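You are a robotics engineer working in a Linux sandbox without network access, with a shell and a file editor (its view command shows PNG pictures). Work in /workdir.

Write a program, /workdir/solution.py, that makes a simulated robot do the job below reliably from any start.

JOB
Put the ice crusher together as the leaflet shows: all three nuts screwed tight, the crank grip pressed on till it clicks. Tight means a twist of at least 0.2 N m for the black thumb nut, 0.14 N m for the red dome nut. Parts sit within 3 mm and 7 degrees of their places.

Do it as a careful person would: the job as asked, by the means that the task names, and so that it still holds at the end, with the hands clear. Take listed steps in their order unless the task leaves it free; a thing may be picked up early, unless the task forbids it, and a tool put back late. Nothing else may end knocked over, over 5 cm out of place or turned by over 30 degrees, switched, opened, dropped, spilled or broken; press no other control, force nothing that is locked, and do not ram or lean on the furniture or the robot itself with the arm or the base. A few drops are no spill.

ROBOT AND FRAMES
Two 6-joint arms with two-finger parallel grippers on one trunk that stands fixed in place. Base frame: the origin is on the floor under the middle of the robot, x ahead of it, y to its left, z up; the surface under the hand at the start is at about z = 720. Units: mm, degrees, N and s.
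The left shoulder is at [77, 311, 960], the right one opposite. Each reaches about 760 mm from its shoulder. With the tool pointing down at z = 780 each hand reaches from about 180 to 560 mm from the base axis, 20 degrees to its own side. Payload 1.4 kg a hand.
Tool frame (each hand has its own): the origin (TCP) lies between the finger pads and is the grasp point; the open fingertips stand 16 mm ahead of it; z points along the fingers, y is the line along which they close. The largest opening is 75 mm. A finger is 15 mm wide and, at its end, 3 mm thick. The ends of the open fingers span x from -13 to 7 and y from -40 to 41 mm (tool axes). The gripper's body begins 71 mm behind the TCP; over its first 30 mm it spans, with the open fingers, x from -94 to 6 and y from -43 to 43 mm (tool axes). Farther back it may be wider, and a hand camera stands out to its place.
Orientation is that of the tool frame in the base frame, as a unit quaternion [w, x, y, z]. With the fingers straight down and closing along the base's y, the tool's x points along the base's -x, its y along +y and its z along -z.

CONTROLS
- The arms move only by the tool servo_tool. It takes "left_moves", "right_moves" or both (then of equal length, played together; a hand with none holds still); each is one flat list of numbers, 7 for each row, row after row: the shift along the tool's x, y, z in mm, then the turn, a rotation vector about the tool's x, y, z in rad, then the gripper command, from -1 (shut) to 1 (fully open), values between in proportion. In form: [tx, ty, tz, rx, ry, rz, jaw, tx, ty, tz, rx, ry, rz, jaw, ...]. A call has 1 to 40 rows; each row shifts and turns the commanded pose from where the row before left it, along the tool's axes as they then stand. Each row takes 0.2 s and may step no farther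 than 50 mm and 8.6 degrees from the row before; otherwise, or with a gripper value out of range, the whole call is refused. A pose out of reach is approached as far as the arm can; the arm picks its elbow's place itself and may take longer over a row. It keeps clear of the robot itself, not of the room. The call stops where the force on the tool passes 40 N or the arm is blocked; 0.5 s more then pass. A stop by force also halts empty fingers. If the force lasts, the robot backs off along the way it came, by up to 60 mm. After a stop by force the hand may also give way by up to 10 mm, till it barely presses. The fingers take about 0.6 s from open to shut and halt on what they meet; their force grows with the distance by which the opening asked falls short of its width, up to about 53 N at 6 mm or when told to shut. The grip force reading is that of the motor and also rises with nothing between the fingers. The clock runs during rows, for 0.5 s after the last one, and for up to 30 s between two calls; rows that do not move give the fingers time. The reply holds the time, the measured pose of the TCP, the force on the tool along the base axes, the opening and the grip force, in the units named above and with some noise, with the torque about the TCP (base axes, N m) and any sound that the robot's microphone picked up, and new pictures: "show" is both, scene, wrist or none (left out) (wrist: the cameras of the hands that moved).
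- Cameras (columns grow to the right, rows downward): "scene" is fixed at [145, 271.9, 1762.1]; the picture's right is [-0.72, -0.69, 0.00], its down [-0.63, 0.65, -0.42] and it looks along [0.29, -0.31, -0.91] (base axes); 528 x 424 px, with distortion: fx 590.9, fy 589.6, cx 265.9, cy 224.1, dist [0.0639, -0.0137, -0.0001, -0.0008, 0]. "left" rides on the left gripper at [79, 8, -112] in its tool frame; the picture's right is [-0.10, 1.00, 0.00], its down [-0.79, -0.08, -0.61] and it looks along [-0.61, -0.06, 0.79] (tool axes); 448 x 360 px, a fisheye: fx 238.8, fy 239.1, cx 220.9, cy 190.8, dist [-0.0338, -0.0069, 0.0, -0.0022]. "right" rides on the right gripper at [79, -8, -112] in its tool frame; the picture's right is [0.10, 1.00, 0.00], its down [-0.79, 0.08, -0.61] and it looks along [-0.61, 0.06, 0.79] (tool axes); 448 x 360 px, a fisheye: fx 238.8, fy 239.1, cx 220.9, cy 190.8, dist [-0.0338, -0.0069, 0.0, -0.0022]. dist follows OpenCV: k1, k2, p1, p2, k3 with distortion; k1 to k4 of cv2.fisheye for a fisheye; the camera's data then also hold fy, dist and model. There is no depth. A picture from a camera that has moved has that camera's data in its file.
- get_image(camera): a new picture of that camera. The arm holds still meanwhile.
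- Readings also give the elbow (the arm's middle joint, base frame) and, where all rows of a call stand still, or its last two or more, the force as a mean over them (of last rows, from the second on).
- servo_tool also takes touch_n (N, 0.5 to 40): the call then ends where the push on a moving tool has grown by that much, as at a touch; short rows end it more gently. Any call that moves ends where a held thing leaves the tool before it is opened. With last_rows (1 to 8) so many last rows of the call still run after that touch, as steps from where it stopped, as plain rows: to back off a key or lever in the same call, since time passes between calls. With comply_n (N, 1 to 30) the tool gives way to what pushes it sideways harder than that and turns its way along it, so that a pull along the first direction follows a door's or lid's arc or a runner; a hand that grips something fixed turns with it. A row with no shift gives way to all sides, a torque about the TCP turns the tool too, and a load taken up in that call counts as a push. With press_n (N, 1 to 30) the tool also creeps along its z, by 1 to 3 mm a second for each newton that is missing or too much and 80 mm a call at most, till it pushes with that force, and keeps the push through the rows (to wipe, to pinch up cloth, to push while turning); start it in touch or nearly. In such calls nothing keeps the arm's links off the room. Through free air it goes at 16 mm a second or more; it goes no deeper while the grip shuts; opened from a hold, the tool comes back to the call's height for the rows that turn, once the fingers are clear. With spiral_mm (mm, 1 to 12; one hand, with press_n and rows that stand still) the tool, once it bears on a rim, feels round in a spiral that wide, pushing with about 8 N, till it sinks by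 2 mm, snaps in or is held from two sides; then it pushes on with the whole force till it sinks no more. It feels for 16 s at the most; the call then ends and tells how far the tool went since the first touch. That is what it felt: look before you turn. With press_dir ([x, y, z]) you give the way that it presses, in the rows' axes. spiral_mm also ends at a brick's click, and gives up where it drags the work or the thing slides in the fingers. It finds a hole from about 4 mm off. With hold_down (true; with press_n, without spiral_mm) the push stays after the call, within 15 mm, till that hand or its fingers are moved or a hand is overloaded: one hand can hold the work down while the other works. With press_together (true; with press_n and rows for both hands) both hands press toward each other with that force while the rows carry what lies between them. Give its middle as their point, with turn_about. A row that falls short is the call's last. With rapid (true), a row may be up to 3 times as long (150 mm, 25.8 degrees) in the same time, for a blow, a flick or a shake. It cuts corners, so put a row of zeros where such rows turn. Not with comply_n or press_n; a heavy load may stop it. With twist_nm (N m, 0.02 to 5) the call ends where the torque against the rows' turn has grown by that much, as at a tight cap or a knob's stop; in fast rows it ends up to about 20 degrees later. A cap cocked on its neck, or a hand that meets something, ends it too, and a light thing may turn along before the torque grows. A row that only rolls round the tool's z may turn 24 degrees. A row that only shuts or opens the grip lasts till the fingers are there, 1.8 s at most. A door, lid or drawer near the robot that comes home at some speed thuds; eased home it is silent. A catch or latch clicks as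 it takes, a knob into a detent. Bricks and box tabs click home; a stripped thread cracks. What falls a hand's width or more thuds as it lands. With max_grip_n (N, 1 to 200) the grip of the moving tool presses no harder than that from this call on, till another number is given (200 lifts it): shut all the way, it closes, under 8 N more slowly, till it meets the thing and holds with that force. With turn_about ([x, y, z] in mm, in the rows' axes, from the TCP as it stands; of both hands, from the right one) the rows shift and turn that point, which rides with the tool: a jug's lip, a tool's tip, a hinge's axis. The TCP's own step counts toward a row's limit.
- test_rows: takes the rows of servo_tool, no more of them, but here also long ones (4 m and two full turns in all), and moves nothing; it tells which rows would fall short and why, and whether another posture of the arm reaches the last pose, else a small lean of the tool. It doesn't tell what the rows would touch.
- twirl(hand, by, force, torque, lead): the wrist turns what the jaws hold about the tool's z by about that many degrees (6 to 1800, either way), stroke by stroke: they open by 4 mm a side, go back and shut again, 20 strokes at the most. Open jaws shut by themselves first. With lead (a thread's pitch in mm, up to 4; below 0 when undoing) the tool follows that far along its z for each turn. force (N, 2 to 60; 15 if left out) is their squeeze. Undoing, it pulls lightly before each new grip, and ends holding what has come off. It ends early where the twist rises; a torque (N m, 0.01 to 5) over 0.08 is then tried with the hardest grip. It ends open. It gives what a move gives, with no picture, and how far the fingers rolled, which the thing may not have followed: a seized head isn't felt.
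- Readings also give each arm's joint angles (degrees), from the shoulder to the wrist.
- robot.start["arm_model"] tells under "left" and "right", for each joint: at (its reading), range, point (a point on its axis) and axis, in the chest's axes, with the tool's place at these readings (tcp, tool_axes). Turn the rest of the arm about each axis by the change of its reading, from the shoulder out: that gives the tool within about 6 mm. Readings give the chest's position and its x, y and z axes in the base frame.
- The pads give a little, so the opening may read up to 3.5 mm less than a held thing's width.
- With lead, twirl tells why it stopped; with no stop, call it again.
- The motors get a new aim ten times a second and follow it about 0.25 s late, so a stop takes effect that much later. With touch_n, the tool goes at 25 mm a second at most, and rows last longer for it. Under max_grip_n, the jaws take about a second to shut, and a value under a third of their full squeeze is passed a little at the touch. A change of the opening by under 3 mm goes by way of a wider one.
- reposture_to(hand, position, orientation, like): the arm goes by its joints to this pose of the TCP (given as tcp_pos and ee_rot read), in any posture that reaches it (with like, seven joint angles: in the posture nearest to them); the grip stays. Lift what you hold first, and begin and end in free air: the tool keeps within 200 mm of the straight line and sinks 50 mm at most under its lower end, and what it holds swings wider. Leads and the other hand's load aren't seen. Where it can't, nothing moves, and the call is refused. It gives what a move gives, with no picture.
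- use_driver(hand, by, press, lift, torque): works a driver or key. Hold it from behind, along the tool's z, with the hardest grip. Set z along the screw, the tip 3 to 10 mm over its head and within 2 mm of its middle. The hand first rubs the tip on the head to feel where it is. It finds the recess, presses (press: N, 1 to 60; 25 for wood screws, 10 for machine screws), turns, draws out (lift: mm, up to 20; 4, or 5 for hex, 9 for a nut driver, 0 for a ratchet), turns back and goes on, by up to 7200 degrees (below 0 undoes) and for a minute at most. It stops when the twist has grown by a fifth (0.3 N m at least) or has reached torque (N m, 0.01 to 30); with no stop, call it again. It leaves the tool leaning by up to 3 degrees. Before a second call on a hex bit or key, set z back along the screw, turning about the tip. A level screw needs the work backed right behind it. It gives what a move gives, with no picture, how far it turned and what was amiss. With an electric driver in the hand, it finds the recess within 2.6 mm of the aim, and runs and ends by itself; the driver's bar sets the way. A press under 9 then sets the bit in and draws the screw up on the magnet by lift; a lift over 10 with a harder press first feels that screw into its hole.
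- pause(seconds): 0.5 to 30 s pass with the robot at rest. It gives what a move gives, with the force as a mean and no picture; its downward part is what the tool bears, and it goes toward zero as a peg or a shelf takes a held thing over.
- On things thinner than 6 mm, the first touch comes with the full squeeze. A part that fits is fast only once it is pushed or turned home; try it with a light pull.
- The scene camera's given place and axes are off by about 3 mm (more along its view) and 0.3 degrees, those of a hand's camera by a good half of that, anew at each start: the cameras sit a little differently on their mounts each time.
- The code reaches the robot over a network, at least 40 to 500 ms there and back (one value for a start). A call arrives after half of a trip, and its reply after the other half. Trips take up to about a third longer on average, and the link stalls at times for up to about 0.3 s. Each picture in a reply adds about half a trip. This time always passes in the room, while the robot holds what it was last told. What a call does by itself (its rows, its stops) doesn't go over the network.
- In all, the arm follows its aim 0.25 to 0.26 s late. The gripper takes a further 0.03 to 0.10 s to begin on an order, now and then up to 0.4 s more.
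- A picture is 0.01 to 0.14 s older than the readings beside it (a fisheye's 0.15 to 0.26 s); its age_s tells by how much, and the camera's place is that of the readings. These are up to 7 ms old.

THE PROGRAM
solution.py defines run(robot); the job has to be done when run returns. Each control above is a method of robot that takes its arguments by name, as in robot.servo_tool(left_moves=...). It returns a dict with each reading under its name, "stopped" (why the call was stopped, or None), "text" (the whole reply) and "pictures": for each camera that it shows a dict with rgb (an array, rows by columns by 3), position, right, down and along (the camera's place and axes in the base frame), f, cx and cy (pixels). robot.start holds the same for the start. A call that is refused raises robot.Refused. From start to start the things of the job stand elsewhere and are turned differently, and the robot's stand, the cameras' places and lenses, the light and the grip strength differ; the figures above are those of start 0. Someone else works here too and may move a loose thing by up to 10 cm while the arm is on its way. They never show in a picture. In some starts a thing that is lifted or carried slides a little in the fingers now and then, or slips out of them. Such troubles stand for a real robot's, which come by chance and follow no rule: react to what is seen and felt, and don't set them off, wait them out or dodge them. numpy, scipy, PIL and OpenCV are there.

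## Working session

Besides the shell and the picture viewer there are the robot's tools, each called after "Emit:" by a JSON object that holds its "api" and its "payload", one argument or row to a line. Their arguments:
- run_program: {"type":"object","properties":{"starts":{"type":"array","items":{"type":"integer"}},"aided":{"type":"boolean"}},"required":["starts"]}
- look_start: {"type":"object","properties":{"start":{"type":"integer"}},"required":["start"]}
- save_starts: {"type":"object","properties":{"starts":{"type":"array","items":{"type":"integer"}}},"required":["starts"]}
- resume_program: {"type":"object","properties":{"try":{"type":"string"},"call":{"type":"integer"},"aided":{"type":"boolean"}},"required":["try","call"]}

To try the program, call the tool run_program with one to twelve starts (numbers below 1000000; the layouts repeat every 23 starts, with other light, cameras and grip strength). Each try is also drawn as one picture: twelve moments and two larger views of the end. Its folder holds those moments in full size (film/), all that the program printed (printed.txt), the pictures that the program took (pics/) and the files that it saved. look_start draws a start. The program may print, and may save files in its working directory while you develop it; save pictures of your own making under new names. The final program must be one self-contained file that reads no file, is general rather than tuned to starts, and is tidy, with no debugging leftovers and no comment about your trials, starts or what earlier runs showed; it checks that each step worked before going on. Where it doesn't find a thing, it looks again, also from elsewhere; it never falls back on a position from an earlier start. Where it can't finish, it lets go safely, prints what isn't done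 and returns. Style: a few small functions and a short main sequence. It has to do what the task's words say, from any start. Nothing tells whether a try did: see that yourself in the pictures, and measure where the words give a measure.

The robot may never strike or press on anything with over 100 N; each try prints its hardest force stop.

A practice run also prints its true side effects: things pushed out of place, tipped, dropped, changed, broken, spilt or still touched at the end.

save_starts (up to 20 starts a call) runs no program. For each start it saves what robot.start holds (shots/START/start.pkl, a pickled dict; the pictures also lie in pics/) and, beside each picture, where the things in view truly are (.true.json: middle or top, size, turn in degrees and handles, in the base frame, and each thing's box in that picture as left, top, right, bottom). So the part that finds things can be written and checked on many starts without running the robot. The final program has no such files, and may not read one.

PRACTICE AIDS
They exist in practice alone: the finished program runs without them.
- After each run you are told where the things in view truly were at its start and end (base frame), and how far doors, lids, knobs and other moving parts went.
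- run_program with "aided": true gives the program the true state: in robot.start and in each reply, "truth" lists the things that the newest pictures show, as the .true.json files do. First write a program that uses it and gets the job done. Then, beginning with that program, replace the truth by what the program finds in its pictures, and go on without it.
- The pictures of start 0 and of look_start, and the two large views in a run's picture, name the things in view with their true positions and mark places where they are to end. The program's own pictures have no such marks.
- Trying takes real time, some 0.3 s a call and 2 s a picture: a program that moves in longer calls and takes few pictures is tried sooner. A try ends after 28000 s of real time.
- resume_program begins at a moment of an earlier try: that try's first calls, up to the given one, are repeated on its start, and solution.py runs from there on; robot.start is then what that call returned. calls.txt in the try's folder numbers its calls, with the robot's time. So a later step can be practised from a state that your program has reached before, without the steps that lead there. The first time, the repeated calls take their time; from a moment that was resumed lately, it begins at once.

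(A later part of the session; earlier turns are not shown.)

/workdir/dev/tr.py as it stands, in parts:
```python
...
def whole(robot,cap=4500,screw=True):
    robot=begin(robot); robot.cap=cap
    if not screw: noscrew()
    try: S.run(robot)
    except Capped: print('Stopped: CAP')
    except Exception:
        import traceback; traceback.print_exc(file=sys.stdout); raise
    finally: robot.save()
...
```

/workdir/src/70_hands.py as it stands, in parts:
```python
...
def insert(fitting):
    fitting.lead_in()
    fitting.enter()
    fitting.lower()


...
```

```bash
cd /workdir; cat solution.py; cat dev/tr.py; cat dev/load.py; wc -l src/*; cat dev/sum.sh; cat dev/seg.sh
```

```text
import sys; sys.path.insert(0,'/workdir/dev')
from tr import *
import os
k=os.getcwd().split('start')[-1]
def run(robot):
    call,t={'12':(368,726),'2':(333,661),'7':(311,576),'13':(341,646),'9':(366,838),'16':(316,665)}[k]
    onward(robot,'029_start'+k,9,call,12,t+520,False)
"""wraps the program's functions with terse logging"""
from harness import *
import functools
def truth_for(b,p):
    for e in b.robot.log[::-1]:
        if e['call']=='get_image':
            c=moved(p.T,np.array([29.5*(p.name=='crank'),0,MID[p.name]])); ts=[t for t in e['rep'].get('truth') or [] if NAMES.get(t['name'])==p.name]
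            if not ts: return None,None
            t=min(ts,key=lambda t:np.linalg.norm(t['centre']-c)); return t,c-t['centre']
def f1(v): return '['+' '.join('%.1f'%x for x in np.ravel(v))+']'
def wrap_(owner,name,before=None,after=None):
    f=getattr(owner,name)
    @functools.wraps(f)
    def g(*a,**k):
        if before: before(*a,**k)
        r=f(*a,**k)
        if after: after(r,*a,**k)
        return r
    setattr(owner,name,g)
def now(b): return 'c%d t%.0f'%(b.robot.n,max(a.reply['time_s'] for a in b.arms))
def after_look(v,b,arm,*subs):
    who=sys._getframe(2).f_code.co_name
    if who=='watch': who=sys._getframe(3).f_code.co_name+'<'+sys._getframe(4).f_code.co_name
    s='  look %s %s %s'%(now(b),who,arm.side[0])
    if subs:
        p=subs[-1]; t,e=truth_for(b,p); ray=unit(p.T[:3,3]-v.camera.T[:3,3])
        s+=' %s sup %.2f d%s'%(p.name,support([v],p),f1(to_twist(inv(p.belief)@p.local)))
        if t: s+=' err%s tilt %d/%.0f'%(f1(e),t['tilt'],tilt_of(p.T))+(' yaw %.0f'%wrap(heading(p.T[:2,0])-t['yaw'],180) if p.name in('housing','hopper','crank') else '')
        if len(subs)>1: st=b.part('stand'); s+=' st %.2f'%support([v],*[x for x in b.parts if st in x.chain()]); t,e=truth_for(b,st); s+=f1(e[:2]) if t else ''
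    print(s)
    b.robot.log[-1]['state']=dict(n=b.robot.n,who=who,cam=v.camera.T,hand=arm.hand.T,width=arm.width,side=arm.side,board=b.board.T,parts=[(p.name,p.T,bool(b.holder(p))) for p in b.known],sub=b.known.index(subs[-1]) if subs and subs[-1] in b.known else None)
wrap_(S.Bench,'look',None,after_look)
def after_send(r,arm,*a,**k):
    x=[l[:110] for l in extra(arm.reply) if 'mean force' not in l and 'stops so far' not in l and 'torque grew' not in l]
    if x: print('  !',sys._getframe(2).f_code.co_name,'c%d'%arm.robot.n,*x)
wrap_(S.Arm,'send',None,after_send)
wrap_(S,'take',lambda b,arm,p,G: print(' take',p.name,now(b),arm.side,'pitch %.0f'%(180-tilt_of(G)),'at',f1(p.T[:3,3]),'q',arm.model.joints_for(p.T@G).round()),lambda r,b,arm,p,G: print('  width',arm.width))
wrap_(S.Fitting,'approach',None,lambda r,f: print('  q',f.arm.q.round()))
def true_crank(arm,f):
    T={NAMES.get(t['name']):t for t in arm.reply.get('truth') or []}
    if f.part.name!='crank' or 'crank' not in T or 'rotor' not in T: return ''
    c,r=T['crank'],T['rotor']; return ' T z%d tilt %d ph %d rot %d'%(c['centre'][2],c['tilt'],wrap(c['yaw']-r['yaw'],60),r['yaw'])
def after_hex(r,b,seat):
    t,e=truth_for(b,seat.parent); print('  hexagon',now(b),t and 'err %.0f'%wrap(heading(seat.parent.T[:2,0])-t['yaw'],60))
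wrap_(S,'read_hexagon',None,after_hex)
def after_lean(tag):
    def g(r,arm,*a):
        f=sys._getframe(2).f_locals.get('self')
        if isinstance(f,S.Fitting):
            way=unit(unit((f.part.T-arm.camera.T)[:3,3]*[1,1,0])+spin(2,arm.q[0])[:3,0]); m=-f.misses()@np.array([way,np.cross(UP,way)]).T
            print('   %s c%d %s rise %.1f h %.1f'%(sys._getframe(2).f_code.co_name+tag,arm.robot.n,f1(m),f.rise()-f.entry,forward(arm.q)[2,3]-f.rim)+true_crank(arm,f))
    return g
wrap_(S.Arm,'lean',None,after_lean(''))
wrap_(S.Arm,'rub',None,after_lean(''))
wrap_(S.Fitting,'scan',None,lambda r,f,*a: print('   ->',r,a))
wrap_(S.Fitting,'swing',None,lambda r,f,L: print('   swing to %.0f'%heading(f.part.T[:2,0])+true_crank(f.arm,f)))
wrap_(S.Fitting,'lower',None,lambda r,f: print('   lowered %.1f'%f.rise()+true_crank(f.arm,f)))
def after_bear(r,arm,push):
    f=sys._getframe(2).f_locals.get('fitting')
    if f: print('   bear',push,f1(f.misses()),'F',arm.force if hasattr(arm,'force') else arm.reply[arm.side+'_contact_force'])
wrap_(S.Arm,'bear',None,after_bear)
wrap_(S.Screwing,'reach',lambda s: print('  screw',s.arm.side,'pitch %.0f'%(180-tilt_of(s.pinch)),s.first,s.last))
wrap_(S.Screwing,'stroke',None,lambda r,s: print('   stroke',r,'M %.2f w %.1f'%(s.arm.twist,s.arm.width)))
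def after_wring(r,s): print('   wring',r,now(s.bench),[e['rep'][s.arm.side+'_moment'][2] for e in s.bench.robot.log[-14:] if e['call']=='servo_tool'])
wrap_(S.Screwing,'wring',None,after_wring)
def before_install(b,name,x):
    k=list(STEPS).index((name,x)); print('==',k,name,now(b),'cpu %.0f'%time.process_time()); b.results=None; checkpoint(b,k); b.robot.save()
wrap_(S,'install',before_install)
def all_truth(b):
    out={}
    for e in b.robot.log:
        for t in e['rep'].get('truth') or []:
            if t['name'] in NAMES: out.setdefault(NAMES[t['name']],[]).append(t)
    return out
SC={}
def after_detect(r,b,views,p):
    if sys._getframe(2).f_code.co_name=='survey' and r: SC[p.name]=min(SC.get(p.name,9),max([f.support for f in b.results]+[0])); return
    print(' detect',p.name,r,now(b),f1(p.T[:3,3]),'tilt %.0f'%tilt_of(p.T),'best %.2f'%max([f.support for f in b.results]+[0]))
wrap_(S,'detect',None,after_detect)
def after_survey(r,b):
    T=all_truth(b); s=' survey '+now(b)
    for p in b.parts:
        c=moved(p.T,np.array([29.5*(p.name=='crank'),0,MID[p.name]])); t=min(T.get(p.name,[])[::-1],key=lambda t:np.linalg.norm(t['centre']-c),default=None)
        s+=' %s %s'%(p.name,'LOST' if p not in b.known else '?' if not t else '%.0f'%np.linalg.norm(t['centre']-c)+(' (tilt %.0f/%.0f)'%(t['tilt'],tilt_of(p.T)))*bool(t['tilt']>3 or tilt_of(p.T)>3))
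    print(s); print('  scores',' '.join('%s %.2f'%x for x in SC.items()))
wrap_(S,'survey',None,after_survey)
wrap_(S,'set_down',lambda b,arm,T: print(' set_down',arm.load.name,now(b),f1(T[:3,3]),'pitch %.0f'%(180-tilt_of(T))))
wrap_(S,'drag',lambda b,st,berth: print(' drag',now(b),f1(st.T[:2,3]),'%.0f'%heading(st.T[:2,0]),'to',f1(berth[:2,3]),'%.0f'%heading(berth[:2,0])))
def after_haul(r,arm,P): print('  hauled c%d left'%arm.robot.n,f1((P[-1]-arm.hand.T)[:3,3]),'of %.0f'%np.linalg.norm((P[-1]-P[0])[:3,3]),[(round(np.linalg.norm(e['rep'][arm.side+'_contact_force'])),*[t['tilt'] for t in e['rep'].get('truth') or [] if t['name']=='crusher stand']) for e in arm.robot.log[-9:] if e['call']=='servo_tool'])
wrap_(S.Arm,'haul',None,after_haul)
wrap_(S,'search',lambda b,p: print(' search',p.name,now(b)))
def whole(robot,cap=4500,screw=True):
    robot=begin(robot); robot.cap=cap
    if not screw: noscrew()
    try: S.run(robot)
    except Capped: print('Stopped: CAP')
    except Exception:
        import traceback; traceback.print_exc(file=sys.stdout); raise
    finally: robot.save()
def noscrew():
    real=S.Screwing.run
    S.Screwing.run=lambda s: real(s) if s.nut.name=='dome' else print('  (no screwing)',s.arm.side,'pitch %.0f'%(180-tilt_of(s.pinch)),s.first,s.last)
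def onward(robot,run,k,call,upto=12,cap=4500,screw=True):
    robot=begin(robot,call); b=restore(robot,run,k); robot.cap=cap
    for p in b.parts: p.reshape(SHAPES[p.name],4)
    if not screw: noscrew()
    try:
        for step in STEPS[k:upto]: S.install(b,*step)
        print('done')
    except Setback as e: print('Stopped',e)
    except Capped: print('Stopped: CAP'); return
    except Exception:
        import traceback; traceback.print_exc(file=sys.stdout); raise
    finally: robot.save()
    S.stand_clear(b); robot.save()
def after_shoot(v,b,arm): b.robot.log[-1]['shot']=dict(q=arm.q,hand=arm.hand.T,info=arm.hand.info,mount=arm.camera.local,width=arm.width,side=arm.side)
wrap_(S.Bench,'shoot',None,after_shoot)
def port(old,robot):
    """a new Bench from an old checkpoint"""
    st=robot.start; robot.start=pickle.load(open('/workdir/shots/23/start.pkl','rb')); b=S.Bench(robot); robot.start=st; b.board.put(old.board.T,None,S.FLAT); m={}
    for a,o in zip(b.arms,old.arms): a.model=o.model; a.camera.local=o.camera.local; a.friction=o.friction; a.command=o.command; a.jaw=o.jaw; a.read(robot.start); m[o.hand]=a.hand
    for p in old.parts: m[p]=Body(p.name,SHAPES[p.name]); b.parts.append(m[p])
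    for p in old.parts:
        if p.parent is None: m[p].put(p.T,None,S.FLAT)
        elif p.parent.name=='hand': m[p].put(p.local,m[p.parent],S.IN_HAND); b.holder(m[p]).load=m[p]
    for p in old.parts:
        if p.parent is not None and p.parent.name=='stand':
            k=S.KINDS[p.name]; base=b.part(k.base); L=inv(base.T)@b.part('stand').T@p.belief; m[p].put(shift(L[0,3]*(p.name=='nut'),0,k.seat)@spin(2,heading(L[:2,0])),base,S.SEATED)
    return b
import glob, types, sys, pickle, numpy as np, os
os.environ.setdefault('OMP_NUM_THREADS', '1')
np.set_printoptions(precision=2, suppress=True, linewidth=200)
def source(upto='99'):
    return ''.join(open(f).read() for f in sorted(glob.glob('/workdir/src/*.py')) if os.path.basename(f)[:2] <= upto)
def load(upto='99'):
    S = types.ModuleType('S'); sys.modules['S'] = S
    for f in sorted(glob.glob('/workdir/src/*.py')):
        if os.path.basename(f)[:2] <= upto: exec(compile(open(f).read(), f, 'exec'), S.__dict__)
    return S
   88 src/00_head.py
  160 src/10_solids.py
   90 src/20_parts.py
  220 src/30_vision.py
  241 src/40_arm.py
  165 src/50_bench.py
  316 src/60_plan.py
  414 src/70_hands.py
  202 src/80_find.py
  133 src/90_main.py
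 2029 total
#!/bin/bash
cd /workdir; for d in runs/$1_start*; do echo "### $d"; grep -E '^(==|Setback|Stopped|The ice| survey| drag|Traceback|[A-Za-z]*Error| search)' $d/dev.txt | sed -E 's/^== ([0-9]+) ([a-z]+) c([0-9]+) t([0-9]+) cpu ([0-9]+)/[\1 \2 c\3 t\4]/' | tr '\n' ' ' | cut -c1-${2:-2500}; echo; done
#!/bin/bash
# seg.sh run step [lines] [skip]
cd /workdir; grep -v 'look_over' runs/$1/dev.txt | sed -n "/^== $2 /,/^== $(($2+1)) /p" | sed -E 's/^ +look (c[0-9]+) t([0-9]+) (look<)?/ \1 \2 /; s/-0\.0/0/g; s/([[ ])0\.0/\10/g; s/ d\[[^]]*\]//' | cut -c1-150 | tail -n +$((${4:-0}+1)) | head -${3:-60}
```

```bash
cd /workdir; cat src/90_main*; cat dev/harness.py
```

```text
# ---------------------------------------------------------------- the job

def drag(bench, stand, berth):
    """Pulls the stand over the board by one of its posts."""
    arm, pinch, goal = choose_pull(bench, stand, berth)
    grasp(bench, arm, stand, pinch, 25)
    held, hinge = inv(stand.T) @ arm.hand.T, adjoint(shift(*-POST))
    arm.haul([T @ held for T in glide(stand.T, goal, 2)])
    stand.put(trailed(stand.T, moved(arm.hand.T @ inv(held), POST)), None, hinge.T @ firmness(4, 4, .05, .05, .05, 7) @ hinge)
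    let_go(arm, 30)
    glance(bench, arm, stand)


def draw_near(bench, stand):
    """Brings a stand that is too far off within reach, after clearing its way."""
    if not handy(bench, stand.T, 548):
        berth, blocking = choose_berth(bench, stand)
        clear_away(bench, blocking, [moved(T, stand.solids[0].skin(15)) for T in glide(stand.T, berth, 20)])
        for _ in range(8):
            if max(np.linalg.norm(moved(facing(berth, stand.T) - stand.T, s * POST)) for s in SIDES) > 22:
                drag(bench, stand, berth)


def prepare(bench):
    """Gets the stand ready, and fetches the parts out from behind it."""
    draw_near(bench, bench.part('stand'))
    for part in barred(bench):
        if choose_detour(bench, part, ()):
            relocate(bench, part)


def mount(bench, part, seat):
    """Takes a part to its seat and sets it on."""
    turns = (0, 180) if part.name in ('housing', 'hopper', 'crank') else TURNS
    if part.name == 'crank':
        read_hexagon(bench, seat)
    arm, goal = fetch(bench, part, [pose(seat.T[:3, 3], bench.part('stand').T[:3, :3]) @ spin(2, a) for a in turns])
    seat.local = seat.local @ spin(2, heading((inv(seat.T) @ goal)[:2, 0]))
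    fitting, arm.clicked = Fitting(bench, arm, seat), False
    fitting.approach()
    {'crank': engage, 'grip': press}.get(part.name, insert)(fitting)
    fitting.release(KINDS[part.name].release if part.name in TIGHT else 0)


def back_off(bench, arm):
    """Draws a hand up out of whatever it was doing; it keeps only what it really holds."""
    if arm.load and not holds(arm, arm.load):
        arm.load.put(arm.load.T)
        arm.load = None
    if arm.load:
        near = np.hypot(*(arm.load.T - bench.part('stand').T)[:2, 3]) < 100
        top = max(moved(part.T, part.skin)[:, 2].max() for part in bench.known if not bench.holder(part))
        arm.go(raised(arm.hand.T, max((top if near else BOARD) + 15 - arm.load.T[2, 3], 5)), 8)
    elif Room(bench).gap(hand_hulls(arm, arm.width), arm.hand.T, 25) < 25:
        arm.open_to(min(75, arm.width + 14))
        arm.go(withdrawn(arm.hand.T, 50))
    arm.anchor()


def recheck(bench, stand):
    """Looks at the stand, and searches for it if it has gone."""
    if stand in bench.known:
        with contextlib.suppress(Setback):
            arm, T = choose_view(bench, moved(stand.T, stand.middle), bench.arms, 0, (170, 240))
            bench.visit(arm, T)
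            return glance(bench, arm, stand, PLAIN)
    search(bench, stand)


def recover(bench, part, seat):
    """Frees the hands after a setback, and finds out where the stand and the part now are."""
    for arm in bench.arms:
        bench.mishaps.append((arm.side, arm.q))
        back_off(bench, arm)
        if arm.load:
            put_aside(bench, arm)
    recheck(bench, bench.part('stand'))
    if not seated(part) and np.hypot(*(part.T - seat.T)[:2, 3]) < 25:
        thread = KINDS[part.name].release / 2 * (part.name in TIGHT)
        with contextlib.suppress(Setback):
            check_seat(bench, None, part, seat, thread, thread + 2.2)
    if part.parent is None:
        search(bench, part)


def seated(part):
    return part.parent is not None and part.info is not LEANING


def install(bench, name, x):
    """Carries out one step of the leaflet, with fresh tries after setbacks."""
    seat = Body('seat', local=shift(x, 0, KINDS[name].seat), parent=bench.part(KINDS[name].base))
    part = min((part for part in bench.parts if part.name == name and part.parent is None),
               key=lambda part: np.linalg.norm(part.T - seat.T))
    bench.mishaps, bench.kept_free = [], []
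    for attempt in range(7):
        try:
            if attempt or part not in bench.known:
                recover(bench, part, seat)
            if name == 'cup':
                prepare(bench)
            if not seated(part):
                mount(bench, part, seat)
            if name in TIGHT:
                Screwing(bench, part, seat).run()
            return
        except Setback as trouble:
            print(f'Setback: {trouble}.')
    raise Setback(f'the {name} could not be fitted')


def stand_clear(bench):
    """Lays down what a hand still holds and takes both hands away."""
    for arm in bench.arms:
        with contextlib.suppress(Setback, bench.robot.Refused):
            back_off(bench, arm)
            if arm.load:
                put_aside(bench, arm)
        with contextlib.suppress(Setback, bench.robot.Refused):
            bench.park(arm)


def run(robot):
    bench, steps = Bench(robot), list(STEPS)
    try:
        survey(bench)
        while steps:
            install(bench, *steps[0])
            steps.pop(0)
        print('The ice crusher is put together.')
    except (Setback, robot.Refused) as trouble:
        print(f'Stopped: {trouble}. Not done: {", ".join(name for name, _ in steps)}.')
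    stand_clear(bench)
import sys, pickle, time, json, os
sys.path.insert(0,'/workdir/dev')
from load import *
S=load(); globals().update({k:v for k,v in S.__dict__.items() if not k.startswith('__')})
class Capped(BaseException): pass
class Logged:
    def __init__(s,robot): s.r=robot; s.log=[]; s.start=robot.start; s.Refused=robot.Refused; s.n=0; s.cap=1e9
    def __getattr__(s,name):
        f=getattr(s.r,name)
        def g(**kw):
            t=time.time(); rep=f(**kw); s.n+=1; lean=dict(rep)
            if name=='get_image': lean['pictures']={c:{k:v for k,v in p.items() if k!='rgb'} for c,p in rep['pictures'].items()}; lean['text']=''
            s.log.append(dict(call=name,n=s.n,kw={k:v for k,v in kw.items() if 'moves' not in k},rep=lean,real=time.time()-t))
            if rep.get('time_s',0)>s.cap: raise Capped()
            return rep
        return g
    def save(s): pickle.dump(s.log,open('log.pkl','wb'))
def extra(rep):
    skip = ('tcp_pos', 'ee_rot', 'contact_force', 'moment', 'width', 'grip_force', 'joint angles', 'elbow', 'chest', 'joints allow', 'time_s', 'truth')
    return [l for l in rep['text'].split('\n') if not any(k in l.split(':')[0] for k in skip)]
import viz
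NAMES={'crusher stand':'stand','steel catch cup':'cup','red mill housing':'housing','brass bush':'bush','toothed ring':'ring','toothed rotor':'rotor','white hopper':'hopper','blue hopper lid':'lid','crank arm':'crank','black thumb nut':'nut','red dome nut':'dome','black crank grip':'grip','crusher parts board':'board'}
MID=dict(stand=73.5,cup=34,housing=63,bush=6,ring=19.5,rotor=49,hopper=25,lid=12,crank=11,nut=7.5,dome=10,grip=17,board=4.5)
def truth_of(n):
    out=[]
    for k in range(n%23,40,23):
        for c in ('scene','left','right'):
            for t in json.load(open(f'/workdir/shots/{k}/pics/000_{c}.true.json'))['things']:
                if t['name'] in NAMES and not any(o['name']==t['name'] and np.allclose(o['centre'],t['centre'],atol=3) for o in out): out.append(t)
    return out
def true_pose(t):
    g=NAMES[t['name']]; return shift(*t['centre'])@spin(2,t['yaw'])@shift(-29.5*(g=='crank'),0,-MID[g])
def from_truth(bench,n=0):
    for t in truth_of(n):
        g=NAMES[t['name']]; T=true_pose(t); T[2,3]=720 if abs(T[2,3]-720)<2 else 729 if abs(T[2,3]-729)<2 else T[2,3]
        if g=='crank' and n==0: T=pickle.load(open('/workdir/tmp/hands0.pkl','rb'))['crank']
        if g=='board': bench.board.put(T,None,FLAT)
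        else: next(p for p in bench.parts if p.name==g and p.info is None).put(T,None,FLAT)
def part(bench,name,k=0): return [p for p in bench.parts if p.name==name][k]
def checkpoint(bench,name,**more):
    r=bench.robot
    for o in [bench]+bench.arms: o.robot=None
    pickle.dump((bench,more),open(f'ck_{name}.pkl','wb'))
    for o in [bench]+bench.arms: o.robot=r
def restore(robot,run,name):
    bench,more=pickle.load(open(f'/workdir/runs/{run}/ck_{name}.pkl','rb'))
    for p in bench.parts:
        for k in ('SEATED','FLAT','LEANING','SWIVELS'):
            if p.info is not None and np.array_equal(p.info,getattr(S,k)): p.info=getattr(S,k)
    for o in [bench]+bench.arms: o.robot=robot
    bench.more=more
    return bench
def snap(view,name,bodies=None):
    os.makedirs('ov',exist_ok=True); cv2.imwrite(f'ov/{name}.png',viz.draw(S,view,bodies,2,text=name))
def begin(robot,n=0):
    import builtins; f=open('dev.txt','w',1); sys.stdout=f; r=Logged(robot); r.n=n; return r
def tell(a,tag):
    print('%-10s t %.1f'%(tag,a.reply['time_s']),'p',a.hand.T[:3,3].round(1),'lead',(a.command-a.q).round(1),'F',a.force,'w',a.width,a.reply[a.side+'_grip_force'],a.reply['stopped'] or '',*extra(a.reply))
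def truth_rel(rep,*names):
    T=rep.get('truth') or []
    for t in T:
        if NAMES.get(t['name']) in names: print('   truth',NAMES[t['name']],t['centre'],'yaw',t['yaw'],'tilt',t['tilt'],t['foot_top_z'])
```

```bash
cd /workdir; cat > solution.py <<'E'
import sys; sys.path.insert(0,'/workdir/dev')
from tr import *
def run(robot): whole(robot,2000,False)
E
python3 -c "
import solution,sys
print('ok')"; cp -r src tmp/src_031
```

```text
ok
```

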